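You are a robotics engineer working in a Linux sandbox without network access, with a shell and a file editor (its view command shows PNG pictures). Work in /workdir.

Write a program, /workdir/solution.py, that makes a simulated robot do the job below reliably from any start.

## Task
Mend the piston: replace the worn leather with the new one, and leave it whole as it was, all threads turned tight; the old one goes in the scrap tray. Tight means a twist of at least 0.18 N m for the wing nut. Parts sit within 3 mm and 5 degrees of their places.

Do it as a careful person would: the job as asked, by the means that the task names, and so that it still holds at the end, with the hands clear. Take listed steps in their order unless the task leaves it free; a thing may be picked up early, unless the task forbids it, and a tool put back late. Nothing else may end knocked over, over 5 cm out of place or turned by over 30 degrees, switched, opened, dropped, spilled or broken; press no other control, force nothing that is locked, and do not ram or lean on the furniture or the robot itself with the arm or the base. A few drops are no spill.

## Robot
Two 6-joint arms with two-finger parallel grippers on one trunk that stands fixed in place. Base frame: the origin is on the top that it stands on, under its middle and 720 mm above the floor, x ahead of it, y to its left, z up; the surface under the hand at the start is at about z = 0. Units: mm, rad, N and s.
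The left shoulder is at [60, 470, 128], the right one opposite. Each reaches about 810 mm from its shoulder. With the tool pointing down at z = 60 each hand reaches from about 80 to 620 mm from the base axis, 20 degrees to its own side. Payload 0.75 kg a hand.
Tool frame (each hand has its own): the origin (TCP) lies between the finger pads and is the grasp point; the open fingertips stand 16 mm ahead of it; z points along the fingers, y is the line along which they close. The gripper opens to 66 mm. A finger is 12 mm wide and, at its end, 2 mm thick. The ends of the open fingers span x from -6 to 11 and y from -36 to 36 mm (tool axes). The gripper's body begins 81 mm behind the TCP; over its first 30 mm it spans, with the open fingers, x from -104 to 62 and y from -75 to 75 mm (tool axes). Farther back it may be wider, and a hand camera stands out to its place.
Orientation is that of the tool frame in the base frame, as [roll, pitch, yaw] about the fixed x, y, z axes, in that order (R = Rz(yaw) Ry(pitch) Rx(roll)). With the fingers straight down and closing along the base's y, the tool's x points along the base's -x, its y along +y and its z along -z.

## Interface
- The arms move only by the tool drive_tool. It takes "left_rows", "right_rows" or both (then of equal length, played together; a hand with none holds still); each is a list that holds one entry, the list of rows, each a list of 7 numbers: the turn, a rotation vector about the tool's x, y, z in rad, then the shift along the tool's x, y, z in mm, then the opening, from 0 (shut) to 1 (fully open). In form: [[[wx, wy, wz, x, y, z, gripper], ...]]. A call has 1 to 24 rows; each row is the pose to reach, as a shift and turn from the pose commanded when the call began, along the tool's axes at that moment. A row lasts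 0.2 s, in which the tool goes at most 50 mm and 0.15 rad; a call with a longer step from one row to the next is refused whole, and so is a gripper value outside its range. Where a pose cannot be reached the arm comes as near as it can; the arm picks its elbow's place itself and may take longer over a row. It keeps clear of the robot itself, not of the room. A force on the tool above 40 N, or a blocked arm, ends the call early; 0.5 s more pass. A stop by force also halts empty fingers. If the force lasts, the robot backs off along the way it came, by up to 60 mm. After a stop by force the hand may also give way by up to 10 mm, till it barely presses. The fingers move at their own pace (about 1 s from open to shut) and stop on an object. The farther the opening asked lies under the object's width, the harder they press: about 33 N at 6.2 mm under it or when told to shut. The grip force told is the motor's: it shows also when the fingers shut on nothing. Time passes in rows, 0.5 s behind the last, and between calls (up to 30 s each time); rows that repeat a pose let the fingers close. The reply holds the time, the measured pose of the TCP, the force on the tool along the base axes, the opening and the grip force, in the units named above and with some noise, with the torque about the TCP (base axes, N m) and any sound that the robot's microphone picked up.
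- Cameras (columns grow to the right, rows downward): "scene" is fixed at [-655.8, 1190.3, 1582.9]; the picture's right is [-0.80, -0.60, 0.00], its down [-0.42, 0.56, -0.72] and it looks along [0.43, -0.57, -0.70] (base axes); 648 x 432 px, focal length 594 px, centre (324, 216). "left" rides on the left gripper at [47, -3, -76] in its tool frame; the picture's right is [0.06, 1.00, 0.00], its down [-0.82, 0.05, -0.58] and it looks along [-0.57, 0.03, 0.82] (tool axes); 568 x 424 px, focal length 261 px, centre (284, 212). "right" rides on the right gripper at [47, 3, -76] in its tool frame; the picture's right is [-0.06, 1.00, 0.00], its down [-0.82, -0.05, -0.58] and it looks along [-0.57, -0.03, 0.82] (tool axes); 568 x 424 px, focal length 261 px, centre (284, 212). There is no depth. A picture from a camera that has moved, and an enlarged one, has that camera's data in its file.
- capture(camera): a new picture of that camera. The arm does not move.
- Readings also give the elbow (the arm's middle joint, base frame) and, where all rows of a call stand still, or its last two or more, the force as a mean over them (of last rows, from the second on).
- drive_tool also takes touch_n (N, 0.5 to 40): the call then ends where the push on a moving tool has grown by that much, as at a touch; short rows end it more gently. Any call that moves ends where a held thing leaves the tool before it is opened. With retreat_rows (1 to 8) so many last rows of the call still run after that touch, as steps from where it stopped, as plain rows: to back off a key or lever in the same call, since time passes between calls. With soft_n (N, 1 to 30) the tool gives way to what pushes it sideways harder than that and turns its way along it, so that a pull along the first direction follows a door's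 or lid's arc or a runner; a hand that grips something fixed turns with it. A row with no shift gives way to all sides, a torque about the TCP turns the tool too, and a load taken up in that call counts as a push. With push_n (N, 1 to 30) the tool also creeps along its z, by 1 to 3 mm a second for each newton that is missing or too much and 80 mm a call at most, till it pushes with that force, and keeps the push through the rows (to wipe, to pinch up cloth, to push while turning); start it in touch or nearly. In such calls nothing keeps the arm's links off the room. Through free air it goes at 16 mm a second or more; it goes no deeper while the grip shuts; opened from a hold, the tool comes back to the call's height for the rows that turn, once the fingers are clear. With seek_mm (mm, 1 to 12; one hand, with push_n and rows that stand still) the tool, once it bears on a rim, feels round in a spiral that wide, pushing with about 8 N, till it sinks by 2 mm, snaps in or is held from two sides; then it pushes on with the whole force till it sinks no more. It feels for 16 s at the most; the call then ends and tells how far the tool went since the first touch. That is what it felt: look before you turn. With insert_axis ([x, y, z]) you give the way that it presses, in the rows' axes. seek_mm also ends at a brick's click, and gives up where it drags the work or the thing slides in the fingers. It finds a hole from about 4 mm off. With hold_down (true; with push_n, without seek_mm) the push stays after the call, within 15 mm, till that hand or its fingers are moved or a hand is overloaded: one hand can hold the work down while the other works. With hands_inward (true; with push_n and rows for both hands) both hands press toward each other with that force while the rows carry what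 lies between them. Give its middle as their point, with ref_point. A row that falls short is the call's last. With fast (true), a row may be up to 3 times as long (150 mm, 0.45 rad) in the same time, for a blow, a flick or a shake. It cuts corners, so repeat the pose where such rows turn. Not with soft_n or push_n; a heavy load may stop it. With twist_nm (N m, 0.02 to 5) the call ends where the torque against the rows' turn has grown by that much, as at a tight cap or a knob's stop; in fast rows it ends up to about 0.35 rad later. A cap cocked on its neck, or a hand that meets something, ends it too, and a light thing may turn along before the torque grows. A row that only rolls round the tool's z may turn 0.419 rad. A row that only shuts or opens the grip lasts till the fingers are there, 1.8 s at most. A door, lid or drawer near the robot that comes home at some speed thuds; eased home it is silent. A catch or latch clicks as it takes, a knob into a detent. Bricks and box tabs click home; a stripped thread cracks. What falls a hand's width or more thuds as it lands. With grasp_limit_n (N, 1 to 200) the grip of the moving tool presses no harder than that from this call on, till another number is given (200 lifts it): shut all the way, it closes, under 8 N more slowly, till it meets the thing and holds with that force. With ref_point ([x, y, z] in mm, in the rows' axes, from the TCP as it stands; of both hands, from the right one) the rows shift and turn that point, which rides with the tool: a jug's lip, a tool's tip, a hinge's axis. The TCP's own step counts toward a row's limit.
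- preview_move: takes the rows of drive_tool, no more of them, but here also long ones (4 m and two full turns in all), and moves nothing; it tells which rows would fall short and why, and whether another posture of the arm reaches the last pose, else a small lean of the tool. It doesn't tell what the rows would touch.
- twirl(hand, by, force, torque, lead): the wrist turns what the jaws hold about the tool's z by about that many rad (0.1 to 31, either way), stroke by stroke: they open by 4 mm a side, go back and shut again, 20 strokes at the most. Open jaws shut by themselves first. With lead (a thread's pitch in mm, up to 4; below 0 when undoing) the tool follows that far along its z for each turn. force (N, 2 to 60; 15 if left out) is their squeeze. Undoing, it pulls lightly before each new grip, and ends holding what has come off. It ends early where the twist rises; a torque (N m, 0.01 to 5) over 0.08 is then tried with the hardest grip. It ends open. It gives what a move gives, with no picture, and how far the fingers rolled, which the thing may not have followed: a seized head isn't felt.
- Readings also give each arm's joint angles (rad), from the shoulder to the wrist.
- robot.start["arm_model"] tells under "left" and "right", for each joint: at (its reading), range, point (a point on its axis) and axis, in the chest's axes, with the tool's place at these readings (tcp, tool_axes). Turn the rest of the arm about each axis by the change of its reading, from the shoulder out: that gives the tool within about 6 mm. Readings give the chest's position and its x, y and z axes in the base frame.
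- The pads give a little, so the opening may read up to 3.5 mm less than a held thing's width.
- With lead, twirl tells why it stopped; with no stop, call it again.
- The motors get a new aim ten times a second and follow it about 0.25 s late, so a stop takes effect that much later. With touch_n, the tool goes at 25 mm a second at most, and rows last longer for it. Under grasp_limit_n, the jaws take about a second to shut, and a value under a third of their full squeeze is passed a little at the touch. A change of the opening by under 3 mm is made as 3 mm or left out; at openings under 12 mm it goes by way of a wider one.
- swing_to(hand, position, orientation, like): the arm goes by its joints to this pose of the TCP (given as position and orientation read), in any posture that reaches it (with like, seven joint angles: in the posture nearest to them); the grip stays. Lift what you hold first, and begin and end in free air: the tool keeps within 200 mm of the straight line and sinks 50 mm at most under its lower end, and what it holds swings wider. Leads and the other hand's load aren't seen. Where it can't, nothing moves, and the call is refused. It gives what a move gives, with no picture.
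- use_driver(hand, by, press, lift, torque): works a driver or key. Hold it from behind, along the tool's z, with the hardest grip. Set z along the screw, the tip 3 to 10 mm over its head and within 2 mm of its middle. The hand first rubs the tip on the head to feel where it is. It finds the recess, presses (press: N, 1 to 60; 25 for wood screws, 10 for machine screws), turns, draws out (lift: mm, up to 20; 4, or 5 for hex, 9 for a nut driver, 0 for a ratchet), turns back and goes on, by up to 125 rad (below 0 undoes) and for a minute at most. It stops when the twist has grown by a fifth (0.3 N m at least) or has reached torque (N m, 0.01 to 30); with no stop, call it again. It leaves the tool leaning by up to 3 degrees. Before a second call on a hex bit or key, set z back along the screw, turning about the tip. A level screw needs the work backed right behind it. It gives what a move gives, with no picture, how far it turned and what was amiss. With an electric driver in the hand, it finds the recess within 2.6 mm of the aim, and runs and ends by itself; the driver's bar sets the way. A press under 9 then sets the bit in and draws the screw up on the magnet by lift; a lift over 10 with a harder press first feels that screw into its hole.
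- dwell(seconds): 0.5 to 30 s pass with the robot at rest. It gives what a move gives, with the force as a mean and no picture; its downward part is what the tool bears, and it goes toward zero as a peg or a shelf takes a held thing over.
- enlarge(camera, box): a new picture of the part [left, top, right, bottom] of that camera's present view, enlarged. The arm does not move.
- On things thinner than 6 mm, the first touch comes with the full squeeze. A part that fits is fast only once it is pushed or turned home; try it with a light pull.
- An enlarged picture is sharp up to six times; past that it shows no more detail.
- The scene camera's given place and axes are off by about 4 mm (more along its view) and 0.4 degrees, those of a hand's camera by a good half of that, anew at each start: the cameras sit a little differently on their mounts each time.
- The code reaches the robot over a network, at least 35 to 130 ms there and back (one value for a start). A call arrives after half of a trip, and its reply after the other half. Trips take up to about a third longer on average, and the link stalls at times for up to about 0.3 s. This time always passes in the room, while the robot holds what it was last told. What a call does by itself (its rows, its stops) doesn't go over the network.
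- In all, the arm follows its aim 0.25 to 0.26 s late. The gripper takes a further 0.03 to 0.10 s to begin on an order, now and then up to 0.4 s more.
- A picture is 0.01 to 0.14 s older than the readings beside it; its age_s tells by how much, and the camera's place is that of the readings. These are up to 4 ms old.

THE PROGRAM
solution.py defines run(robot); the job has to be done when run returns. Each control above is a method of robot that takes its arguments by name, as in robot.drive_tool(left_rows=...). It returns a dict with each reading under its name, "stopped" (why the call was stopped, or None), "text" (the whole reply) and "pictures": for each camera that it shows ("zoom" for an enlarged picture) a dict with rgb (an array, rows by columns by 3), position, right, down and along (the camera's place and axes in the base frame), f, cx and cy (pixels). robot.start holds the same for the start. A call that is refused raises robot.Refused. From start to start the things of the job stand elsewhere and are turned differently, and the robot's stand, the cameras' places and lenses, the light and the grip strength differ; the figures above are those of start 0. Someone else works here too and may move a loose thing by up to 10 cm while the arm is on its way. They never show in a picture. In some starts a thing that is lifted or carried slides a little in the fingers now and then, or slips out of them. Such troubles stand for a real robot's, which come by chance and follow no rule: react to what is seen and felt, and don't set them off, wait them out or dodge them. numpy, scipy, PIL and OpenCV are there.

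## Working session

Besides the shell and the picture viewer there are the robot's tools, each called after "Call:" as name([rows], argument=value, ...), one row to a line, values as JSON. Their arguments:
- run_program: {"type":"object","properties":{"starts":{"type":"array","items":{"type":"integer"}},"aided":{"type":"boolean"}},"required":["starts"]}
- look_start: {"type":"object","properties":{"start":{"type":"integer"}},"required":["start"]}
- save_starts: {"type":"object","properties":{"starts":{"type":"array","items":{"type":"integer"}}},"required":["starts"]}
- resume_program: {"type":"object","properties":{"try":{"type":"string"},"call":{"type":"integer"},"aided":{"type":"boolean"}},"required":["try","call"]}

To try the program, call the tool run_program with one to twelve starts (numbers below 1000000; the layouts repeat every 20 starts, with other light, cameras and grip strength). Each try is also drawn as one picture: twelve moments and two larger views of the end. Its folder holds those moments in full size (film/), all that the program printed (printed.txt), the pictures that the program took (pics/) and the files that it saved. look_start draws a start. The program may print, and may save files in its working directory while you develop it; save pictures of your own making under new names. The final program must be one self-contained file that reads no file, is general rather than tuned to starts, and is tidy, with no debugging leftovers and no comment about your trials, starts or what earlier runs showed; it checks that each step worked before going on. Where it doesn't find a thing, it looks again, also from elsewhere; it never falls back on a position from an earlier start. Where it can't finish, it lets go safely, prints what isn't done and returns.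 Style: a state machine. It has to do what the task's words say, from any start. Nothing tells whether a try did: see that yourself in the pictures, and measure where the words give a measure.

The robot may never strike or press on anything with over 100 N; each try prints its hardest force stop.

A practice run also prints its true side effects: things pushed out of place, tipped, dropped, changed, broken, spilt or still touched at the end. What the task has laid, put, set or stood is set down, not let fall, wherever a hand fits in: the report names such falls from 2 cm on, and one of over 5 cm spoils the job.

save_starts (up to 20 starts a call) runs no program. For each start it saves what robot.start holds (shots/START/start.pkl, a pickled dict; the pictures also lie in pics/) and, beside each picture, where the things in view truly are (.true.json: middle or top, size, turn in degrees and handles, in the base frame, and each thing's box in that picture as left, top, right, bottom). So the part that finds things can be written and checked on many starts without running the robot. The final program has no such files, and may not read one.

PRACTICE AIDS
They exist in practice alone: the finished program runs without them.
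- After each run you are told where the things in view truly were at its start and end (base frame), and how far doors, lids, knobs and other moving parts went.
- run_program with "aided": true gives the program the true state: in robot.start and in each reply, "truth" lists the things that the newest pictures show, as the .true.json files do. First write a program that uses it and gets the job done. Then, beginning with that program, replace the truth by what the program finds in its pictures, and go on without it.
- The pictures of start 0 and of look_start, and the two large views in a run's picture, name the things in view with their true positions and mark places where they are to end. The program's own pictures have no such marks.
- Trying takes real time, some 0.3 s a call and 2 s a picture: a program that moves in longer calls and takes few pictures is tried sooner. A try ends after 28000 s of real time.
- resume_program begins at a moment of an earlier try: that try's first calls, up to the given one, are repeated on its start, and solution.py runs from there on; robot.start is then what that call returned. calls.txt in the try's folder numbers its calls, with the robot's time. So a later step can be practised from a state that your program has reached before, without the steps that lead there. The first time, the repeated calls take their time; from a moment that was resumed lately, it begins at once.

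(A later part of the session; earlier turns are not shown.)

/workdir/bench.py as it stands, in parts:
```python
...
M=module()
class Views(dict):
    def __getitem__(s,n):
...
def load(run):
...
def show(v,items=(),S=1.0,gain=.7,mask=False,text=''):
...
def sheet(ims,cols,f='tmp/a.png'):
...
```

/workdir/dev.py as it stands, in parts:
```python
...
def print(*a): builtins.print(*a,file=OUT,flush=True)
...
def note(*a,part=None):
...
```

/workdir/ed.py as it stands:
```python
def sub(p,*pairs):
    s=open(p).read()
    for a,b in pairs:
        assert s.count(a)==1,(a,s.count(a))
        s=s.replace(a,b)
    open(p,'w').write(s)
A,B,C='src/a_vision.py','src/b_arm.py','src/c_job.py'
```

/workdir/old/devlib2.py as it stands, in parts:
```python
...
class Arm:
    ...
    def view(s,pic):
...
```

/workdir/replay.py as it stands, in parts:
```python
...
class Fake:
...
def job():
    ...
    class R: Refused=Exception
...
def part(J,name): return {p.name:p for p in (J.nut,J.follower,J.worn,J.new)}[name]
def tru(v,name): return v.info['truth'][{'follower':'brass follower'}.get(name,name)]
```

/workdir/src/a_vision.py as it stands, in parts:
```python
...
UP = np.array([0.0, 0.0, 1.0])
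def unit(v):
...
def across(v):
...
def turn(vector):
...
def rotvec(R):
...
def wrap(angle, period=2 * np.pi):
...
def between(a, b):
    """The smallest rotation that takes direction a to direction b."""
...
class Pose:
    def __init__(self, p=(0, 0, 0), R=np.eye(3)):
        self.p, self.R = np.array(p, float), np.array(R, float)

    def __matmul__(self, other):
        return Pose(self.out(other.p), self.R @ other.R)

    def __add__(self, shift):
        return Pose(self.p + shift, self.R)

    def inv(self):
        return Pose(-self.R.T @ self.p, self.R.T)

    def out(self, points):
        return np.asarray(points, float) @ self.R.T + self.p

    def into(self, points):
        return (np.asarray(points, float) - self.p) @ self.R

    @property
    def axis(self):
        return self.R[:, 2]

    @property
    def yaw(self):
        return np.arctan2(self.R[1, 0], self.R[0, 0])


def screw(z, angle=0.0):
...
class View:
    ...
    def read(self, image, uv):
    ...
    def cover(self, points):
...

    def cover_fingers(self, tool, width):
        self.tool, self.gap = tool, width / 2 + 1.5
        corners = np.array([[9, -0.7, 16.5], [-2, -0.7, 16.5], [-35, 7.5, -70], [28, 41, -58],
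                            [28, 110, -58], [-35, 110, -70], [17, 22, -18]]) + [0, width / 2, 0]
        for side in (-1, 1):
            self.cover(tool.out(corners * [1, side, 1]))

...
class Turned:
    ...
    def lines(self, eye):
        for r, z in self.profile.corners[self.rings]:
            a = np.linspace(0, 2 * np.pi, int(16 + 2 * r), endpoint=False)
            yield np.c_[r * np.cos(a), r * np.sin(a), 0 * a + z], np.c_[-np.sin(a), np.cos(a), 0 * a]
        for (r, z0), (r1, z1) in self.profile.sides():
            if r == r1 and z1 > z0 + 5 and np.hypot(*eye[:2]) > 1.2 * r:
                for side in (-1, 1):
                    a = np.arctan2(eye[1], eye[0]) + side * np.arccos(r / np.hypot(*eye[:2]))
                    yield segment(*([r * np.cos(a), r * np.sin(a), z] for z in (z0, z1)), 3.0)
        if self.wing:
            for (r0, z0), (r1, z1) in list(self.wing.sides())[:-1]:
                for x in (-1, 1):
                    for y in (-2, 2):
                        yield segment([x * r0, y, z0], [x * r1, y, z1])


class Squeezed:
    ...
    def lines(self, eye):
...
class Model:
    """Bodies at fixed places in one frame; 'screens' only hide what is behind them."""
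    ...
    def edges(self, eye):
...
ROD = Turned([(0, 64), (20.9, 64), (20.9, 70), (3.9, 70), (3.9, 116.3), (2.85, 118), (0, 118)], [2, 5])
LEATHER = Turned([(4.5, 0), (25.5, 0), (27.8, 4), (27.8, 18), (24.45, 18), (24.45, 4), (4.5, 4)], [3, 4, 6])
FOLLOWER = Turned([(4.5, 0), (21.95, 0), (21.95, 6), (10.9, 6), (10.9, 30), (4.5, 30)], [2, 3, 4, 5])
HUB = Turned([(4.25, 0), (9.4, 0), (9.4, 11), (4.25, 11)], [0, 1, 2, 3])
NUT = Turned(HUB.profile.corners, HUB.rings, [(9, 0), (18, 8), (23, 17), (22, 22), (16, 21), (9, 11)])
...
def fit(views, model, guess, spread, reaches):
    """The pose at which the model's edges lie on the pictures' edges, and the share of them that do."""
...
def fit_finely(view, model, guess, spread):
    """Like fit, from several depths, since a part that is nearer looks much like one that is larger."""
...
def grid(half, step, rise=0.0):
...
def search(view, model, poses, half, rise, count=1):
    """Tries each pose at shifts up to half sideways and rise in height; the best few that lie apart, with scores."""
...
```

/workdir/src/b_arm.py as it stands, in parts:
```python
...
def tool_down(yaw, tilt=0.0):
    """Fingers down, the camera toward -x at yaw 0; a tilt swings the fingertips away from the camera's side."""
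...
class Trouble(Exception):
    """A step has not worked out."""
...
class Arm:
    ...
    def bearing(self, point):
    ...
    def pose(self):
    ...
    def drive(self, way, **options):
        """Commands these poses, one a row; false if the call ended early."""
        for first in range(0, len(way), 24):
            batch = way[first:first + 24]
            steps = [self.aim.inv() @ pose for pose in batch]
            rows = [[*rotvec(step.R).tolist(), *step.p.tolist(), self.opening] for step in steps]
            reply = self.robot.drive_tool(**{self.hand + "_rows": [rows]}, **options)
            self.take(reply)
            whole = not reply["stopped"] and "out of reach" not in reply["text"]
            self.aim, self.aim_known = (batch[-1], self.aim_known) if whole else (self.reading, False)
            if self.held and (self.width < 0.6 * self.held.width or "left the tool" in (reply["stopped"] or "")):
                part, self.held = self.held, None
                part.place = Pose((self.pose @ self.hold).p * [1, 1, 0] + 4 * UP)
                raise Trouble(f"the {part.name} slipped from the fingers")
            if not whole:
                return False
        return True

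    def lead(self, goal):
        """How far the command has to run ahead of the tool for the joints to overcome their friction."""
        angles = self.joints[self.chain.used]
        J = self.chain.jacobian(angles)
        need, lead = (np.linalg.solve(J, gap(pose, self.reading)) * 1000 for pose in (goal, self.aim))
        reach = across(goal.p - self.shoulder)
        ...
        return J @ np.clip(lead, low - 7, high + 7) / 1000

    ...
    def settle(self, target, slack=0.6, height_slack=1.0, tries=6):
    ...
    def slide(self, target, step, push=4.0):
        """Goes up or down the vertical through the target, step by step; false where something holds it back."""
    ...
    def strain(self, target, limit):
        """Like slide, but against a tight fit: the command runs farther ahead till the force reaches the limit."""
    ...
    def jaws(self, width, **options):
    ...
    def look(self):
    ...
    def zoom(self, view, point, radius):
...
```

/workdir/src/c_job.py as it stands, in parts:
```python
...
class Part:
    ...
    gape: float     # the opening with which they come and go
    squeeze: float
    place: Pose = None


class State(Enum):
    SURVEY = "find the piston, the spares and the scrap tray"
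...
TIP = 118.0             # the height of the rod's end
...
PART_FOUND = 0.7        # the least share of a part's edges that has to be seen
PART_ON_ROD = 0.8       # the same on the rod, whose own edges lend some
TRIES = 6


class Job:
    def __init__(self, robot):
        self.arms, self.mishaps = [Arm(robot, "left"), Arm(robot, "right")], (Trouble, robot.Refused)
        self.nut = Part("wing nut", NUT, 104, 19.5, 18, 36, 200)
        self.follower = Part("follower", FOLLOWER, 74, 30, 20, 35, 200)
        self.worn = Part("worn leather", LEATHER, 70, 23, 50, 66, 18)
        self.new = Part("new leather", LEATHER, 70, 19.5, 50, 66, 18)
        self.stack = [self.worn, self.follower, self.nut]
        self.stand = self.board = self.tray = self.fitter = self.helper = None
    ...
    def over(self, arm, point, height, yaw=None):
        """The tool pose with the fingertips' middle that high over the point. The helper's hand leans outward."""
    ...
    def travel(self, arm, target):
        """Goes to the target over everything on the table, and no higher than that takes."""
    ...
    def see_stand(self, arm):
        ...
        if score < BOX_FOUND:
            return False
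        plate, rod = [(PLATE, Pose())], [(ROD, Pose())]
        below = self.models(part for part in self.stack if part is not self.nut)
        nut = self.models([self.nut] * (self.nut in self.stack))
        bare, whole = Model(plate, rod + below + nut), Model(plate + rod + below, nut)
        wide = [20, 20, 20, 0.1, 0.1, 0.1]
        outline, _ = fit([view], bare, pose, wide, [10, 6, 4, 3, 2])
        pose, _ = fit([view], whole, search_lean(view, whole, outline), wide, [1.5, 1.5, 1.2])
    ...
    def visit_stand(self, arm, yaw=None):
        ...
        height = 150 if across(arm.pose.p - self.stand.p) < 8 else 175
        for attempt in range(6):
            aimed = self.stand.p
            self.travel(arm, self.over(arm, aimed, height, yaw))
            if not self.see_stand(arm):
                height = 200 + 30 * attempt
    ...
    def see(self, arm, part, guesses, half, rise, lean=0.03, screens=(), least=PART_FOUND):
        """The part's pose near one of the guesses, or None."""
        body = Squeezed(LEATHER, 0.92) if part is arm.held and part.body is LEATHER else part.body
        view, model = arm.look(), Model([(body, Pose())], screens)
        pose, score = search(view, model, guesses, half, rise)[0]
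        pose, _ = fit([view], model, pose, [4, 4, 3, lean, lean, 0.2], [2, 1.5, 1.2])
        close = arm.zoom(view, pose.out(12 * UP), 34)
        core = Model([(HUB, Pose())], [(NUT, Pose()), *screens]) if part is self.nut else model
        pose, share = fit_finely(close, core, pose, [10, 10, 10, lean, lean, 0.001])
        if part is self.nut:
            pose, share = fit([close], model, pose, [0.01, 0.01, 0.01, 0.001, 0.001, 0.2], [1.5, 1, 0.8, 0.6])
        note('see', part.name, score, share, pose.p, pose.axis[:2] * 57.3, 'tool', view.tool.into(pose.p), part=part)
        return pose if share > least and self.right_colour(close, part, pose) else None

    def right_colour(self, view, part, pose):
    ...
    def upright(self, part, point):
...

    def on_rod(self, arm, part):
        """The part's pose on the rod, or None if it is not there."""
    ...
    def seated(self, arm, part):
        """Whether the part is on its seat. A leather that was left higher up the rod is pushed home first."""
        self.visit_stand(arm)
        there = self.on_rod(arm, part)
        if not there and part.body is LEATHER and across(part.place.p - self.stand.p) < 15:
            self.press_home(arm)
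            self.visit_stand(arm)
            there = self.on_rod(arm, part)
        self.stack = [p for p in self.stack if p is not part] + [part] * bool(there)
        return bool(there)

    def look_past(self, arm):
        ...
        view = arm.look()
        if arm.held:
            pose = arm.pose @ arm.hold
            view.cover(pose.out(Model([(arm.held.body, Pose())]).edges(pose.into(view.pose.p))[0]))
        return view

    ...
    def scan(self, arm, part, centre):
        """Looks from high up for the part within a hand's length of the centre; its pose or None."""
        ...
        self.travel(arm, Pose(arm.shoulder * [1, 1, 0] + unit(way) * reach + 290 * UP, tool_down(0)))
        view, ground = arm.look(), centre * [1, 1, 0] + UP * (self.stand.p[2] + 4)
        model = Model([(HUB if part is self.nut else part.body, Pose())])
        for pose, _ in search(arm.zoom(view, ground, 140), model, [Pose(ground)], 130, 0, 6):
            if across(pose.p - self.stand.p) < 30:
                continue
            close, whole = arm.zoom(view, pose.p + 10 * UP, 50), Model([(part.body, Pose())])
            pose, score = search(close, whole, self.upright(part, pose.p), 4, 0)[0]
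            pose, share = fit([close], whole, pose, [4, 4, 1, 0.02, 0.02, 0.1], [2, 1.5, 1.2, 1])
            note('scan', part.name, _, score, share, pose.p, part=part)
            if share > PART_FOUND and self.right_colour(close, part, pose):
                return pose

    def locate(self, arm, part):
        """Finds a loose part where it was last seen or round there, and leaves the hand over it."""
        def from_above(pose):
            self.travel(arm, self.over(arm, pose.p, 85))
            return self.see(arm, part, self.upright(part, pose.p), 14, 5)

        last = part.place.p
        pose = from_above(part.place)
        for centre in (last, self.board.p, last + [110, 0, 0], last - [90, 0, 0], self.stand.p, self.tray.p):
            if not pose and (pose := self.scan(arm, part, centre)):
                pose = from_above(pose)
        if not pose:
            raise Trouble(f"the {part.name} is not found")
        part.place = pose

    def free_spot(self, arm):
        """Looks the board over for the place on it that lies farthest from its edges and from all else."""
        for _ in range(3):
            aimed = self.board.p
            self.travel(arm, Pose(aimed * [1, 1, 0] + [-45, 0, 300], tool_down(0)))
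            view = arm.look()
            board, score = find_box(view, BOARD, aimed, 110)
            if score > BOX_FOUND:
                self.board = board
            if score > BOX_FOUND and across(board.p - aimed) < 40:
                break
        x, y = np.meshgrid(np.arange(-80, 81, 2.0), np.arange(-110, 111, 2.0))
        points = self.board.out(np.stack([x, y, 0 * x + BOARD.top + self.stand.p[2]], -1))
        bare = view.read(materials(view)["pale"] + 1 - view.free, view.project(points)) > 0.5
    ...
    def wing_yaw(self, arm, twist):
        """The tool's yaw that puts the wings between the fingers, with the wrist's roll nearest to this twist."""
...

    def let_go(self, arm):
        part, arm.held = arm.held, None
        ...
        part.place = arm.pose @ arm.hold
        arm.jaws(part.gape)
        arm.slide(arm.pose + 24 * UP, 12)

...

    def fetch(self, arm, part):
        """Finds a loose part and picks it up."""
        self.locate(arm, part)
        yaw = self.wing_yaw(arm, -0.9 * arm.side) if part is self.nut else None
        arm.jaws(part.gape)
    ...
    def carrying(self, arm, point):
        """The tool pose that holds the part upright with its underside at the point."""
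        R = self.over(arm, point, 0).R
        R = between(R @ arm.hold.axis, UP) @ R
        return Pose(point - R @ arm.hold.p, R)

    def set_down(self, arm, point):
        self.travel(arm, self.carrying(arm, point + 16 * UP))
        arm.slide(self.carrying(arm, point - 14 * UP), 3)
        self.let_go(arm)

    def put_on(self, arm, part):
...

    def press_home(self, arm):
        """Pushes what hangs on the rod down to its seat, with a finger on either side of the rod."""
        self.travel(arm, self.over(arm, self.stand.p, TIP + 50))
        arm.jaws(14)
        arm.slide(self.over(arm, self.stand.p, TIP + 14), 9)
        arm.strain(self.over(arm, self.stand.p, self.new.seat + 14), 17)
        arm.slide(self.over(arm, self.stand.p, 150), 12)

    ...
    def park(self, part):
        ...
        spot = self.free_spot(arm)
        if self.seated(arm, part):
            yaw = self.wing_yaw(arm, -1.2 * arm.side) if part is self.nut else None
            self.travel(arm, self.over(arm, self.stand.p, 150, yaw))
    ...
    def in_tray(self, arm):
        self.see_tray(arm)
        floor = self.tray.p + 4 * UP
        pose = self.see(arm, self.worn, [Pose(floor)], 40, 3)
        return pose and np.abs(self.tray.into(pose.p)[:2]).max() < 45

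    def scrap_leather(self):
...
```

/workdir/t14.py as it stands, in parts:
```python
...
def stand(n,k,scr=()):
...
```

```bash
cd /workdir && f=runs/025_start47/dev.txt; grep -m1 -B16 -A14 "worn leather slipped" $f | cut -c1-250; echo ......; grep -m1 -B12 -A3 "fingers missed" $f | cut -c1-200; echo ......; grep -m1 -B10 -A4 "follower slipped" $f | cut -c1-280
```

```text
  #257 settle<close_on<take_off l t 349.1 p [203.7 -15.   93.3] lead [  3 -40 -10  -3  -7   3] F [ 0.6  1.  -2.3] Mz 0.01 q7 0.04 w 66.0 0.1
  #258 settle<close_on<take_off l t 350.3 p [202.8 -16.9  91.5] lead [ 2 -8 -8 -3 -4  4] F [-0.8  6.2 -0.9] Mz -0.01 q7 0.04 w 66.0 0.1
  #259 settle<close_on<take_off l t 351.5 p [203.3 -15.4  93.9] lead [ -1 -39  -2  -3   1   4] F [ 0.1 -2.1 -2. ] Mz -0.02 q7 0.04 w 66.0 0.0
  #260 jaws<close_on<take_off l t 352.7 p [203.2 -14.9  94.3] lead [ -1 -37  -4  -3   1   4] F [ 1.4 -5.4 -0.4] Mz -0.01 q7 0.04 w 51.8 12.8
  #261 strain<take_off<scrap_leather l t 353.9 p [203.  -14.4  96.1] lead [ -1 -46 -14  -1   3   4] F [ 0.  -2.1 -5.3] Mz -0.03 q7 0.03 w 50.8 16.9
  #262 strain<take_off<scrap_leather l t 355.1 p [202.8 -14.4  99.4] lead [ -2 -55 -13   1  -2   4] F [-0.8 -0.9 -6.6] Mz -0.01 q7 0.03 w 50.8 16.2
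  #263 strain<take_off<scrap_leather l t 356.3 p [203.  -14.5 101.6] lead [ -1 -58 -16   0   5   2] F [ 0.5 -0.5 -7.5] Mz 0.02 q7 0.03 w 50.8 15.8
  #264 strain<take_off<scrap_leather l t 357.5 p [203.1 -15.3 106.4] lead [  0 -61 -10  -3  -2   4] F [ 0.7  1.6 -7.1] Mz 0.01 q7 0.02 w 50.8 16.5
  #265 strain<take_off<scrap_leather l t 358.8 p [202.8 -14.8 109. ] lead [ -1 -62  -6  -2  -3   2] F [ 1.6  0.2 -7.1] Mz -0.01 q7 0.03 w 50.8 16.3
  #266 strain<take_off<scrap_leather l t 360.0 p [202.6 -14.9 112.4] lead [ -2 -63 -10   0  -2   9] F [-0.8  0.5 -7. ] Mz -0.01 q7 0.02 w 50.8 15.8
  #267 strain<take_off<scrap_leather l t 361.2 p [203.1 -14.7 115.4] lead [ -1 -62 -15  -2   5   2] F [ 1.2 -2.3 -8.5] Mz 0.02 q7 0.02 w 50.8 16.7
  #268 strain<take_off<scrap_leather l t 362.4 p [203.4 -14.6 122.1] lead [  1 -59 -14  -6   1   5] F [ 0.1 -1.2 -7.4] Mz -0.02 q7 0.02 w 50.8 15.6
  #269 strain<take_off<scrap_leather l t 363.6 p [203.1 -14.8 126.4] lead [  0 -59 -12  -4  -3   5] F [-0.9 -0.4 -6.9] Mz -0.05 q7 0.02 w 50.8 15.9
  #270 strain<take_off<scrap_leather l t 364.8 p [203.  -15.2 130.9] lead [ -2 -60  -7   2  -6   1] F [-0.4  0.4 -7.1] Mz -0.03 q7 0.02 w 50.8 16.5
  #271 strain<take_off<scrap_leather l t 366.0 p [203.  -14.9 133.9] lead [ -2 -60 -10   1  -2   5] F [-0.4 -1.  -7.2] Mz -0.06 q7 0.01 w 50.8 16.2
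  #272 strain<take_off<scrap_leather l t 368.5 p [214.5 -12.  149. ] lead [0 0 0 0 0 0] F [2.2 0.5 3.1] Mz 0.0 q7 0.02 w 21.1 1.2 stopped in row 3 (left hand): the held thing left the tool; the commanded pose is now the measured one
Trying to put the worn leather in the scrap tray: the worn leather slipped from the fingers.
STATE SCRAP_LEATHER 
  #273 jaws<recover<work l t 369.5 p [211.4 -12.9 149. ] lead [-7  0  0  2  0 -1] F [ 1.1 -0.5  0.7] Mz 0.04 q7 0.02 w 36.0 0.1
  #274 slide<recover<work l t 370.7 p [208.7 -15.  169.3] lead [ -5 -24  -8  -4   3   3] F [ 0.3  1.4 -3.5] Mz -0.05 q7 0.01 w 36.0 0.1
  #275 slide<recover<work l t 371.9 p [209.3 -13.3 182.2] lead [ -8   3 -14  -7   4   3] F [-1.2  4.7 -2.5] Mz -0.02 q7 0.01 w 36.0 0.1
  #276 jaws<recover<work l t 373.1 p [209.8 -13.4 182.6] lead [ -8   4 -13  -4   5  -3] F [-1.2  4.  -2.2] Mz -0.03 q7 0.01 w 66.0 0.0
  #277 jaws<recover<work r t 374.1 p [ 167.7 -301.9  261.5] lead [  0  -6 -14  -4   3  -4] F [0.1 0.2 0.4] Mz -0.01 q7 1.00 w 49.0 0.0
  #278 slide<recover<work r t 375.4 p [ 166.6 -303.3  268.9] lead [  1   2 -26  -2   7 -11] F [-2.5 -2.9 -3.7] Mz -0.02 q7 1.01 w 49.0 0.1
  #279 slide<recover<work r t 376.6 p [ 167.6 -301.9  277.7] lead [  1   2 -23  -3   9  -8] F [-2.  -1.7 -4.3] Mz -0.03 q7 1.00 w 49.0 0.0
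  #280 slide<recover<work r t 377.8 p [ 167.2 -302.1  286.8] lead [  1  -1 -21  -4   5  -8] F [-2.1 -3.2 -4.8] Mz -0.05 q7 1.00 w 49.0 0.1
  #281 slide<recover<work r t 379.0 p [ 167.3 -302.1  290.2] lead [  1  -7 -24  -6   6  -5] F [-1.  -0.9 -3.7] Mz 0.0 q7 1.00 w 49.0 0.1
  #282 slide<recover<work r t 380.4 p [ 167.3 -302.   290.5] lead [  0  -7 -22  -6   7 -11] F [ 0.1 -0.2 -2.4] Mz 0.0 q7 1.01 w 49.0 0.0
  #283 jaws<recover<work r t 381.4 p [ 167.3 -301.9  290.7] lead [  0  -8 -21  -6   6 -12] F [ 0.1 -0.3 -2. ] Mz 0.04 q7 1.01 w 66.0 0.0
  #284 rest<use<scrap_leather r t 382.7 p [ 166.5 -301.6  289.3] lead [ -4  -8 -14  -1   3 -17] F [1.1 1.  2.4] Mz 0.02 q7 1.02 w 66.0 0.0
  #285 rest<use<scrap_leather r t 383.9 p [ 167.9 -300.8  257.3] lead [ -7 -19  -7  -5  -5 -20] F [1.9 3.1 2.5] Mz -0.02 q7 1.02 w 66.0 0.1
......
  #332 slide<close_on<take_off l t 432.6 p [202.9 -15.8 139.5] lead [ 0 -4  0  2 -5  0] F [-0.1 -1.4  2.4] Mz 0.0 q7 0.03 w 65.7 0.0
  #333 slide<close_on<take_off l t 433.8 p [203.  -15.8 130.4] lead [-2 -2 -4  1 -1 -2] F [ 0.1 -1.   2.6] Mz -0.01 q7 0.04 w 65.7 0.0
  #334 slide<close_on<take_off l t 435.0 p [203.1 -15.6 120.8] lead [ -1  -5   4  -1 -11   1] F [ 0.  -1.9  1.8] Mz -0.01 q7 0.04 w 65.7 0.1
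  #335 slide<close_on<take_off l t 436.2 p [203.1 -16.7 111. ] lead [ 0 -7  6 -4 -9  4] F [-0.5 -1.2  1.9] Mz 0.04 q7 0.04 w 65.7 0.0
  #336 slide<close_on<take_off l t 437.4 p [204.2 -17.1 100.6] lead [  0 -11  11  -1 -11   5] F [ 0.6 -1.3  2.1] Mz 0.02 q7 0.04 w 65.7 0.1
  #337 slide<close_on<take_off l t 438.6 p [203.4 -17.5  90.6] lead [  1 -12  10  -4  -6  11] F [ 0.6 -1.1  1.9] Mz 0.0 q7 0.03 w 65.7 0.1
  #338 settle<close_on<take_off l t 439.9 p [204.  -15.7  90.7] lead [  2 -45   5  -4   5   7] F [ 2.8 -7.  -0.9] Mz 0.0 q7 0.04 w 65.7 0.0
  #339 settle<close_on<take_off l t 441.1 p [203.6 -16.2  94.1] lead [  1 -44 -10   2   2  -2] F [ 0.5  0.1 -2.5] Mz 0.0 q7 0.04 w 65.7 0.0
  #340 jaws<close_on<take_off l t 442.5 p [203.1 -16.8  94.8] lead [  0 -44  -9   1   2  -1] F [ 0.2  0.  -1. ] Mz -0.03 q7 0.04 w 55.2 15.4
  #341 close_on<take_off<scrap_leather l t 443.8 p [203.1 -16.9  95.1] lead [  0 -44  -8   1   1  -1] F [ 0.  -0.  -0.3] Mz -0.04 q7 0.04 w 55.2 15.7
  #342 close_on<take_off<scrap_leather l t 445.0 p [203.1 -16.9  95.5] lead [  0 -43  -8   1   0  -1] F [ 0.3 -0.2  0.4] Mz 0.02 q7 0.04 w 55.2 15.6
  #343 close_on<take_off<scrap_leather l t 446.2 p [203.1 -17.   95.8] lead [  0 -42  -9   1   2  -1] F [ 0.4 -0.4  0.2] Mz 0.01 q7 0.04 w 55.2 14.6
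Trying to put the worn leather in the scrap tray: the fingers missed the worn leather.
STATE SCRAP_LEATHER 
  #344 jaws<recover<work l t 447.2 p [203.5 -17.3  96.5] lead [  1 -42  -5   1   0   0] F [-0.2  0.4 -2.9] Mz -0.02 q7 0.04 w 66.0 0.0
  #345 slide<recover<work l t 448.4 p [203.  -18.4 107.3] lead [  0 -44  -7  -2  -4   5] F [-0.6  1.3 -4. ] Mz -0.01 q7 0.03 w 66.0 0.0
......
  #516 slide<fetch<fit_part r t 631.7 p [ 223.2 -239.6   41.5] lead [ -1 -39 -26  -4  17  -7] F [-0.2  0.1 -5.2] Mz -0.01 q7 0.96 w 21.1 32.9
  #517 slide<fetch<fit_part r t 632.9 p [ 224.1 -239.3   46.3] lead [ -1 -37 -24  -5  15  -4] F [-0.4  0.7 -4.9] Mz -0.01 q7 0.96 w 21.1 33.0
  #518 slide<fetch<fit_part r t 634.1 p [ 224.  -239.6   50.1] lead [  0 -40 -20  -6   9  -6] F [ 0.   0.8 -4.3] Mz -0.04 q7 0.96 w 21.1 33.3
  #519 slide<fetch<fit_part r t 635.3 p [ 225.4 -237.7   51.1] lead [  2 -39 -18  -6   9  -4] F [ 1.2  0.9 -3.9] Mz -0.02 q7 0.96 w 21.1 32.6
  #520 slide<fetch<fit_part r t 636.5 p [ 224.9 -237.8   51.3] lead [ -1 -39  -8   0  14 -13] F [ 2.6  2.5 -3.5] Mz 0.0 q7 0.97 w 21.1 33.3
  #521 slide<fetch<fit_part r t 637.7 p [ 222.4 -241.3   51.1] lead [ -3 -33  -7   0   6  -7] F [ 1.5  4.  -1.9] Mz 0.0 q7 0.96 w 21.1 33.0
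  #522 slide<fetch<fit_part r t 638.9 p [ 224.6 -238.9   51.4] lead [  0 -32 -18  -4   8 -11] F [-0.3 -0.5 -2.6] Mz 0.03 q7 0.96 w 21.1 33.2
  #523 slide<fetch<fit_part r t 640.1 p [ 225.  -238.2   53.5] lead [  4 -32 -16  -8   6   0] F [ 0.3  0.2 -3. ] Mz -0.02 q7 0.96 w 21.1 32.7
  #524 travel<put_on<fit_part r t 641.4 p [ 223.6 -238.2   78. ] lead [ -3 -31 -22  -1   8 -17] F [ 0.3  0.7 -4.8] Mz -0.01 q7 0.97 w 21.1 33.4
  #525 travel<put_on<fit_part r t 643.4 p [ 218.8 -181.5   79. ] lead [0 0 0 0 0 0] F [0.9 1.3 0.4] Mz 0.01 q7 1.07 w 0.0 25.8 stopped in row 4 (right hand): the held thing left the tool; the commanded pose is now the measured one
Trying to fit the follower: the follower slipped from the fingers.
STATE FIT_FOLLOWER 
  #526 jaws<recover<work r t 644.6 p [ 218.9 -181.6   78.9] lead [0 0 0 0 0 0] F [0.8 1.2 0.3] Mz -0.01 q7 1.07 w 36.0 0.1
  #527 slide<recover<work r t 645.8 p [ 220.2 -180.4   90.4] lead [  3 -23 -11  -2   6  -3] F [-0.2  0.8 -4. ] Mz -0.01 q7 1.07 w 36.0 0.2
  #528 slide<recover<work r t 647.0 p [ 218.7 -180.7  101.6] lead [  2 -24 -11  -3   6  -2] F [ 1.2  0.2 -3.9] Mz -0.01 q7 1.07 w 36.0 0.0
```

```bash
cd /workdir && python - <<'E'
from bench import *
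V=load('025_start47'); I=lambda n: dict.__getitem__(V,n)
ns=[n for n in V if 284<n<331 and I(n)['who'].startswith('look')]; print([(n,I(n)['who'][5:22],I(n)['truth']['worn leather']['centre'],I(n)['truth']['worn leather']['tilt']) for n in ns])
n2=[n for n in V if n>526 and I(n)['who'].startswith('look<see<from')][:1]
sheet([show(V[n],S=.7) for n in ns[:4]+n2+[n2[0]+1]],3)
E
grep -vE "^  #" runs/025_start47/dev.txt | grep -m1 -A14 "worn leather slipped" | cut -c1-150; grep -h "jaws<close_on" runs/02[45]*/dev.txt | grep -oE "w [0-9.]+ [0-9.]+" | awk '{print int($2)}' | sort -n | uniq -c | tr '\n' ';'
```

```text
[(289, 'see_stand<visit_s', [198.0, -18.0, 119.0], 16), (291, 'see_stand<visit_s', [198.0, -18.0, 119.0], 16), (293, 'see_stand<visit_s', [198.0, -18.0, 119.0], 16), (296, 'see_stand<visit_s', [198.0, -18.0, 119.0], 16), (299, 'see_stand<visit_s', [198.0, -18.0, 119.0], 16), (301, 'see<on_rod', [198.0, -18.0, 119.0], 16), (327, 'see_stand<visit_s', [200.0, -18.0, 79.0], 0), (329, 'see<on_rod', [200.0, -18.0, 79.0], 0)]
Trying to put the worn leather in the scrap tray: the worn leather slipped from the fingers.
STATE SCRAP_LEATHER 
stand 1.05 0.48 [206.71 -21.94 118.98] [ 1.98 -4.82] 
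plate only 0.51 [203.06 -12.13 117.33] 
stand 1.21 0.45 [197.64 -18.6  120.02] [-2.21 -3.66] 
plate only 0.63 [202.98 -10.72 118.12] 
stand 1.11 0.55 [202.12 -13.46 117.6 ] [-0.07 -0.06] 
plate only 0.84 [202.23 -12.42 118.45] 
see worn leather 0.22 0.47 [201.85 -15.2   68.31] [-0.01 -0.07] tool [21.5  -1.54 91.88] | true [198.0, -18.0, 119.0] y-101.0 t16
stand 1.27 0.94 [202.65 -13.8  117.39] [-0.03 -0.03] 
see worn leather 0.83 0.96 [202.17 -13.46  69.44] [ 0.2  -0.89] tool [24.68 -0.17 75.7 ] | true [200.0, -18.0, 79.0] y-101.0 t0
Trying to put the worn leather in the scrap tray: the fingers missed the worn leather.
STATE SCRAP_LEATHER 
stand 1.28 0.90 [202.78 -13.24 118.43] [ 0.04 -0.26] 
see worn leather 0.83 0.96 [202.56 -14.21  70.56] [ 0.14 -0.58] tool [27.55 -0.29 79.06] | true [200.0, -18.0, 80.0] y-102.0 t0
     56 17;     13 18;     17 19;     13 20;     18 21;     16 49;     17 50;     17 51;      1 55;
```

View /workdir/tmp/a.png

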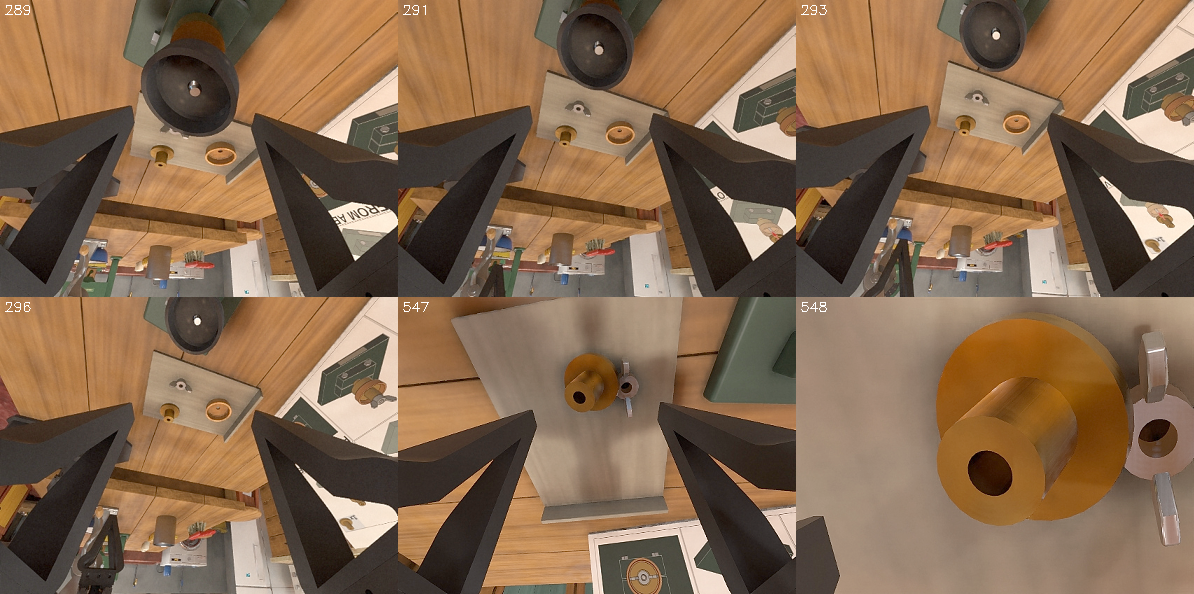

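```bash
cd /workdir && cp -r src old/src_025 && python - <<'E'
from bench import *
import time
V=load('025_start47'); I=lambda n: dict.__getitem__(V,n)
n=[n for n in V if n>526 and I(n)['who'].startswith('zoom<scan')][0]
print(n,I(n)['truth']['brass follower'])
v=V[n]; m=M.Model([(M.NUT,M.Pose())])
t=time.time(); M.search(v,m,[M.Pose([220,-190,8])]*4,130,0,6); print((time.time()-t)/4, v.f, len(M.grid(130,2.5*370/v.f)))
E
```

```text
551 {'name': 'brass follower', 'centre': [220.0, -194.0, 28.0], 'size': [44.0, 44.0, 30.0], 'yaw': -107.0, 'tilt': 17, 'foot_top_z': [6.0, 51.0]}
0.5119629502296448 504.6 20449
```

```bash
cd /workdir && python - <<'E'
from ed import *
sub(A,('''        for r, z in self.profile.corners[self.rings]:
''','''        corners = self.profile.corners
        for r, z in corners[self.rings] if unit(eye)[2] > 0.4 else corners[corners[:, 0] > 0]:
'''),
('''    @property
    def yaw(self):''','''    @property
    def tilt(self):
        return np.arccos(np.clip(self.R[2, 2], -1, 1))

    @property
    def yaw(self):'''))
E
cat > t33.py <<'E'
from replay import *
import time
def rests(name,point):
    L={'wing nut':[(0,0),(.35,0),(.35,1.57),(1.57,1.24),(1.57,1.9),(3.14,0)],'follower':[(0,0),(.3,0),(.6,0),(2,0),(3.14,0)]}.get(name,[(0,0),(.3,0),(.6,0),(3.14,0)])
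    return [M.Pose(point+11*M.UP,M.turn(M.UP*a)@M.turn([0,t,0])@M.turn(M.UP*s))@M.screw(-11) for t,s in L for a in np.arange(0,6.2,np.pi/9)]
J=job()
for run,name,after in (('024_start32','wing nut',400),('024_start34','wing nut',400),('021_start12','wing nut',400),('021_start14','wing nut',400),('025_start47','follower',526)):
    V=load(run); I=lambda n: dict.__getitem__(V,n); p=part(J,name)
    for n in [n for n in V if n>after and I(n)['who'].startswith('look<scan')][:2]:
        t=tru(V[n],name); c=np.array(t['centre'][:2]+[4.])+[30,20,0]
        for v in (V[n],V[n+1]):
            t0=time.time(); F=M.search(v,M.Model([(p.body,M.Pose())]),rests(name,c),130,0,4)
            print(run,n,t['tilt'],'%.0fs'%(time.time()-t0),*['%.2f d%.0f t%.0f |'%(s,M.across(q.out(11*M.UP)-t['centre']),np.degrees(q.tilt)) for q,s in F])
            if run>'022': break
E
python t33.py
```

```text
024_start32 444 0 9s 0.54 d187 t90 | 0.54 d174 t20 | 0.52 d99 t90 | 0.51 d139 t90 |
024_start34 445 0 10s 0.68 d56 t90 | 0.60 d104 t90 | 0.58 d2 t20 | 0.57 d60 t90 |
021_start12 508 0 11s 0.67 d71 t90 | 0.64 d110 t90 | 0.61 d45 t90 | 0.59 d59 t90 |
021_start12 508 0 48s 0.67 d111 t90 | 0.66 d99 t90 | 0.64 d63 t90 | 0.63 d73 t90 |
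021_start14 479 180 15s 0.67 d152 t90 | 0.60 d210 t90 | 0.56 d148 t90 | 0.54 d133 t90 |
021_start14 479 180 63s 0.64 d151 t90 | 0.62 d157 t90 | 0.60 d142 t90 | 0.60 d210 t90 |
021_start14 487 180 16s 0.56 d151 t90 | 0.54 d74 t90 | 0.52 d215 t90 | 0.51 d119 t90 |
021_start14 487 180 57s 0.45 d175 t90 | 0.43 d128 t20 | 0.42 d122 t90 | 0.42 d110 t20 |
025_start47 550 17 8s 0.76 d8 t17 | 0.63 d140 t115 | 0.57 d144 t115 | 0.54 d76 t115 |
025_start47 559 17 11s 0.80 d8 t17 | 0.71 d152 t115 | 0.70 d152 t115 | 0.69 d166 t115 |
```

```bash
cd /workdir && cat > t34.py <<'E'
exec(open('t33.py').read().split('J=job()')[0])
ims=[]
for run,n in (('021_start12',508),('021_start14',479)):
    V=load(run); v=V[n]; t=tru(v,'wing nut'); c=np.array(t['centre'][:2]+[4.])+[30,20,0]; m=M.Model([(M.NUT,M.Pose())])
    F=M.search(v,m,rests('wing nut',c),130,0,4); print([len(m.edges(q.into(v.pose.p))[0]) for q,_ in F])
    ims.append(show(v,[(m,q) for q,_ in F],S=2)[:560,250:900])
sheet(ims,2)
E
python t34.py
```

```text
[138, 139, 139, 143]
[140, 137, 141, 140]
```

View /workdir/tmp/a.png

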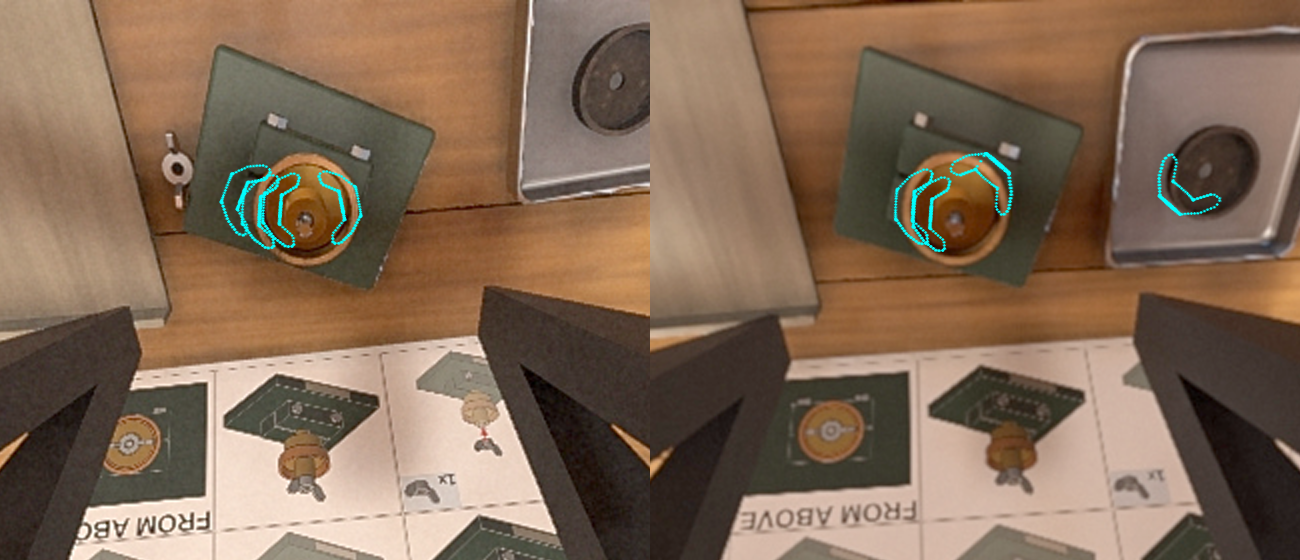

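```bash
cd /workdir && python - <<'E'
from ed import *
sub(B,('''                part, self.held = self.held, None
                part.place = Pose((self.pose @ self.hold).p * [1, 1, 0] + 4 * UP)
                raise Trouble(f"the {part.name} slipped from the fingers")
''','''                self.lose()
'''),
('''    def lead(self, goal):''','''    def lose(self):
        part, self.held = self.held, None
        part.place, part.fallen = Pose((self.pose @ self.hold).p * [1, 1, 0] + 4 * UP), True
        raise Trouble(f"the {part.name} slipped from the fingers")

    def lead(self, goal):'''))
sub(C,('''    squeeze: float
    place: Pose = None
''','''    squeeze: float
    rests: tuple    # the tilts about its y, and the turns about its axis, at which it may lie after a fall
    place: Pose = None
    fallen: bool = False
'''),
('''        self.nut = Part("wing nut", NUT, 104, 19.5, 18, 36, 200)
        self.follower = Part("follower", FOLLOWER, 74, 30, 20, 35, 200)
        self.worn = Part("worn leather", LEATHER, 70, 23, 50, 66, 18)
        self.new = Part("new leather", LEATHER, 70, 19.5, 50, 66, 18)
''','''        askew = (0.3, 0), (0.6, 0), (np.pi, 0)
        self.nut = Part("wing nut", NUT, 104, 19.5, 18, 36, 200, (*askew, (0.4, 1.57), (1.57, 1.24), (1.57, 1.9)))
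        self.follower = Part("follower", FOLLOWER, 74, 30, 20, 35, 200, (*askew, (2.0, 0)))
        self.worn = Part("worn leather", LEATHER, 70, 23, 52, 66, 18, askew)
        self.new = Part("new leather", LEATHER, 70, 19.5, 52, 66, 18, askew)
        self.parts = [self.worn, self.new, self.follower, self.nut]
'''),
('''TRIES = 6
''','''ASKEW = 0.13            # the tilt from which a part is stood up before it is used
LEAN = 0.55             # how far the hand leans at most to do that
TRIES = 8
'''),
('''        for attempt in range(6):
            aimed = self.stand.p
            self.travel(arm, self.over(arm, aimed, height, yaw))
''','''        for attempt in range(6):
            aimed = self.stand.p
            self.travel(arm, self.over(arm, aimed, 150, yaw) @ screw(150 - height))
'''),
('''        view, model = arm.look(), Model([(body, Pose())], screens)
        pose, score = search(view, model, guesses, half, rise)[0]
        pose, _ = fit([view], model, pose, [4, 4, 3, lean, lean, 0.2], [2, 1.5, 1.2])
        close = arm.zoom(view, pose.out(12 * UP), 34)
        core = Model([(HUB, Pose())], [(NUT, Pose()), *screens]) if part is self.nut else model
        pose, share = fit_finely(close, core, pose, [10, 10, 10, lean, lean, 0.001])
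        if part is self.nut:
            pose, share = fit([close], model, pose, [0.01, 0.01, 0.01, 0.001, 0.001, 0.2], [1.5, 1, 0.8, 0.6])
''','''        view, model = arm.look(), Model([(body, Pose())], screens)
        pose, score = search(view, model, guesses, half, rise)[0]
        pose, _ = fit([view], model, pose, [4, 4, 3, lean, lean, 0.2], [2, 1.5, 1.2])
        close = arm.zoom(view, pose.out(12 * UP), 34)
        if part is self.nut and pose.tilt < 0.8:
            hub = Model([(HUB, Pose())], [(NUT, Pose()), *screens])
            pose, _ = fit_finely(close, hub, pose, [10, 10, 10, lean, lean, 0.001])
            pose, share = fit([close], model, pose, [0.01, 0.01, 0.01, 0.001, 0.001, 0.2], [1.5, 1, 0.8, 0.6])
        else:
            pose, share = fit_finely(close, model, pose, [10, 10, 10, lean, lean, lean])
'''),
('''    def on_rod(self, arm, part):''','''    def lying(self, part, point):
        """The poses, other than upright, in which the part may lie there; none unless it has fallen."""
        return [Pose(point + 11 * UP, turn(UP * angle) @ turn([0, tilt, 0])) @ screw(-11, spin)
                for tilt, spin in part.rests * part.fallen for angle in np.arange(0, 6.2, np.pi / 9)]

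    def see_loose(self, arm, part, point, half):
        guesses = self.upright(part, point) + self.lying(part, point)
        return self.see(arm, part, guesses, half, *((12, 0.3) if part.fallen else (5, 0.03)))

    def on_rod(self, arm, part):'''),
('''        if not there and part.body is LEATHER and across(part.place.p - self.stand.p) < 15:
            self.press_home(arm)
''','''        if not there and part is not self.nut and across(part.place.p - self.stand.p) < 15:
            self.press_home(arm, part)
'''),
('''A leather that was left higher up the rod is pushed home first.''','''One that was left higher up the rod is pushed home first.'''),
('''        self.stack = [p for p in self.stack if p is not part] + [part] * bool(there)
''','''        self.stack = [p for p in self.stack if p is not part] + [part] * bool(there)
        part.fallen &= not there
'''),
('''    def press_home(self, arm):''','''    def press_home(self, arm, part):'''),
('''        self.travel(arm, self.over(arm, self.stand.p, TIP + 50))
        arm.jaws(14)
        arm.slide(self.over(arm, self.stand.p, TIP + 14), 9)
        arm.strain(self.over(arm, self.stand.p, self.new.seat + 14), 17)
''','''        face = part.body.profile.corners[-1, 1]
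        self.travel(arm, self.over(arm, self.stand.p, TIP + 50))
        arm.jaws(14)
        arm.slide(self.over(arm, self.stand.p, TIP + 14), 9)
        arm.strain(self.over(arm, self.stand.p, part.seat + face + 10), 17)
'''),
('''        if arm.held:
            pose = arm.pose @ arm.hold
            view.cover(pose.out(Model([(arm.held.body, Pose())]).edges(pose.into(view.pose.p))[0]))
''','''        if arm.held:
            view.cover_body(arm.held.body, arm.pose @ arm.hold)
'''))
s=open(C).read()
a=s.index("        view, ground = arm.look(), centre * [1, 1, 0]"); b=s.index("    def free_spot(")
s=s[:a]+'''        view, ground = arm.look(), centre * [1, 1, 0] + UP * (self.stand.p[2] + 4)
        whole = Model([(part.body, Pose())])
        core = Model([(HUB, Pose())]) if part is self.nut else whole
        hints = search(arm.zoom(view, ground, 140), core, [Pose(ground)], 130, 0, 5)
        if part.fallen:
            view.cover_body(ROD, self.stand)
            for other in self.parts:
                if other.place and other is not part:
                    view.cover_body(other.body, other.place)
            hints += search(view, whole, self.lying(part, ground), 130, 0, 5)
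        best, least = None, PART_FOUND
        for pose, _ in hints:
            point = pose.out(11 * UP) - 11 * UP
            if across(point - self.stand.p) > 25:
                close, lean = arm.zoom(view, point + 11 * UP, 50), 0.3 if part.fallen else 0.02
                pose, score = search(close, whole, self.upright(part, point) + self.lying(part, point), 6, 0)[0]
                pose, share = fit([close], whole, pose, [4, 4, 2, lean, lean, 0.1], [2, 1.5, 1.2, 1])
                note('scan', part.name, _, score, share, pose.p, pose.tilt * 57.3, part=part)
                if share > least and self.right_colour(close, part, pose):
                    best, least = pose, share
        return best

    def locate(self, arm, part):
        """Finds a loose part where it was last seen or round there, and leaves the hand over it."""
        def from_above(pose):
            point = pose.out(11 * UP) - 11 * UP
            self.travel(arm, self.over(arm, point, 85))
            return self.see_loose(arm, part, point, 14)

        last = part.place.p
        pose = None if part.fallen else from_above(part.place)
        for centre in (last, self.board.p, last + [110, 0, 0], last - [90, 0, 0], self.stand.p, self.tray.p):
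            if not pose and (pose := self.scan(arm, part, centre)):
                pose = from_above(pose)
        if not pose:
            part.fallen = True
            raise Trouble(f"the {part.name} is not found")
        part.place = pose

'''+s[b:]
open(C,'w').write(s)
sub(A,('''    def cover_fingers(self''','''    def cover_body(self, body, pose):
        self.cover(pose.out(np.concatenate([points for points, _ in body.lines(pose.into(self.pose.p))])))

    def cover_fingers(self'''))
sub(C,('''    def fetch(self, arm, part):
        """Finds a loose part and picks it up."""
        self.locate(arm, part)
''','''    def askew_grip(self, arm, part):
        """The tool pose for a part that lies askew: closing along a level line, and leaning the way the part does."""
        place = part.place
        closing = unit(np.cross(UP, place.axis)) if across(place.axis) > 0.1 else turn(UP * place.yaw)[:, 1]
        height = 20 if part is self.follower else 9
        if part is self.nut:
            by_wings = abs(place.R[2, 1]) > 0.7
            closing, height = unit(place.R[:, 0 if by_wings else 1] * [1, 1, 0]), 17.5 if by_wings else 6
        middle = arm.bearing(place.p)
        level = tool_down(middle + wrap(np.arctan2(-closing[0], closing[1]) - middle, np.pi))
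        lean = np.clip(np.arctan2(-place.axis @ level[:, 0], place.axis[2]), -LEAN, LEAN)
        return Pose(place.out(height * UP), level @ turn([0, lean, 0])) @ Pose([-2.5, 0, -8])

    def stand_up(self, arm, part):
        """Takes a part as it lies, turns it as near to upright as the hand can, and sets it on a clear place."""
        spot = self.tray.p + 4 * UP if part is self.worn else self.free_spot(arm)
        self.travel(arm, self.askew_grip(arm, part) + 38 * UP)
        part.place = self.see(arm, part, [part.place], 10, 6, lean=0.2) or part.place
        target = self.askew_grip(arm, part)
        arm.settle(target + 30 * UP, 1, 3, 3)
        arm.slide(target, 4)
        arm.jaws(0, grasp_limit_n=part.squeeze)
        arm.drive([arm.aim] * 3)
        if arm.width < 0.7 * part.width:
            raise Trouble(f"the fingers missed the {part.name}")
        arm.held, arm.hold = part, arm.pose.inv() @ part.place
        arm.slide(arm.pose + 16 * UP, 8)
        self.set_down(arm, spot, 66)

    def fetch(self, arm, part):
        """Finds a loose part and picks it up."""
        self.locate(arm, part)
        if part.place.tilt > ASKEW:
            self.stand_up(arm, part)
            self.locate(arm, part)
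        if part.place.tilt > ASKEW:
            raise Trouble(f"the {part.name} does not stand upright")
        part.place, part.fallen = Pose(part.place.p, turn(UP * part.place.yaw)), False
'''),
('''    def let_go(self, arm):''','''    def let_go(self, arm, gape=None):'''),
('''        arm.jaws(part.gape)
        arm.slide(arm.pose + 24 * UP, 12)''','''        arm.jaws(gape or part.gape)
        arm.slide(arm.pose + 24 * UP, 12)'''),
('''        """The tool pose that holds the part upright with its underside at the point."""
        R = self.over(arm, point, 0).R
        R = between(R @ arm.hold.axis, UP) @ R
        return Pose(point - R @ arm.hold.p, R)

    def set_down(self, arm, point):
        self.travel(arm, self.carrying(arm, point + 16 * UP))
        arm.slide(self.carrying(arm, point - 14 * UP), 3)
        self.let_go(arm)
''','''        """The tool pose that holds the part upright, or as nearly as the hand can, with its underside at the point."""
        R = self.over(arm, point, 0).R
        R = between(R @ arm.hold.axis, UP) @ R
        lean = rotvec(between(UP, -R[:, 2]))
        R = turn(unit(lean) * min(0.0, LEAN - np.linalg.norm(lean))) @ R
        return Pose(point - R @ arm.hold.p, R)

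    def set_down(self, arm, point, gape=None):
        askew = (self.carrying(arm, point) @ arm.hold).tilt
        self.travel(arm, self.carrying(arm, point + UP * (16 + 28 * min(askew, 1.0))))
        arm.slide(self.carrying(arm, point - 14 * UP), 3)
        self.let_go(arm, gape)
'''),
('''        if self.seated(arm, part):
            yaw = self.wing_yaw(arm, -1.2''','''        if part in self.stack and self.seated(arm, part):
            yaw = self.wing_yaw(arm, -1.2'''),
('''                return False
            self.set_down(arm, spot)
        self.locate(arm, part)
''','''                return False
        elif part.fallen:
            self.fetch(arm, part)
        if arm.held:
            self.set_down(arm, spot)
        self.locate(arm, part)
'''),
('''        floor = self.tray.p + 4 * UP
        pose = self.see(arm, self.worn, [Pose(floor)], 40, 3)
        return pose and np.abs(self.tray.into(pose.p)[:2]).max() < 45
''','''        pose = self.see_loose(arm, self.worn, self.tray.p + 4 * UP, 40)
        if pose:
            self.worn.place = pose
        return pose and np.abs(self.tray.into(pose.p)[:2]).max() < 40 and pose.p[2] < self.tray.p[2] + 30
'''))
E
grep -n "def park\b" -A22 src/c_job.py; grep -n "def scrap_leather" -A28 src/c_job.py
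```

```text
515:    def park(self, part):
516-        """Takes a part off the rod and stands it on the board; false if it holds fast."""
517-        arm = self.use(self.fitter)
518-        spot = self.free_spot(arm)
519-        if part in self.stack and self.seated(arm, part):
520-            yaw = self.wing_yaw(arm, -1.2 * arm.side) if part is self.nut else None
521-            self.travel(arm, self.over(arm, self.stand.p, 150, yaw))
522-            if not self.take_off(arm, part, yaw):
523-                return False
524-        elif part.fallen:
525-            self.fetch(arm, part)
526-        if arm.held:
527-            self.set_down(arm, spot)
528-        self.locate(arm, part)
529-        return True
530-
531-    def park_nut(self):
532-        return State.PARK_FOLLOWER if self.park(self.nut) else State.UNSCREW
533-
534-    def park_follower(self):
535-        return State.SCRAP_LEATHER if self.park(self.follower) else State.PARK_FOLLOWER
536-
537-    def see_tray(self, arm):
556:    def scrap_leather(self):
557-        arm = self.use(self.helper)
558-        if self.worn in self.stack and self.seated(arm, self.worn):
559-            self.take_off(arm, self.worn)
560-        elif self.in_tray(arm):
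561-            return State.INSPECT if self.nut in self.stack else State.FIT_LEATHER
562-        else:
563-            self.fetch(arm, self.worn)
564-        if arm.held:
565-            self.see_tray(arm)
566-            self.set_down(arm, self.tray.p + 4 * UP)
567-        return State.SCRAP_LEATHER
568-
569-    def fit_part(self, part):
570-        """True once the part is seen on the rod; till then each call fetches it and puts it there."""
571-        arm = self.use(self.fitter)
572-        if self.seated(arm, part):
573-            return True
574-        self.fetch(arm, part)
575-        self.put_on(arm, part)
576-        self.stack.append(part)
577-        return False
578-
579-    def fit_leather(self):
580-        return State.FIT_FOLLOWER if self.fit_part(self.new) else State.FIT_LEATHER
581-
582-    def fit_follower(self):
583-        return State.FIT_NUT if self.fit_part(self.follower) else State.FIT_FOLLOWER
584-
```

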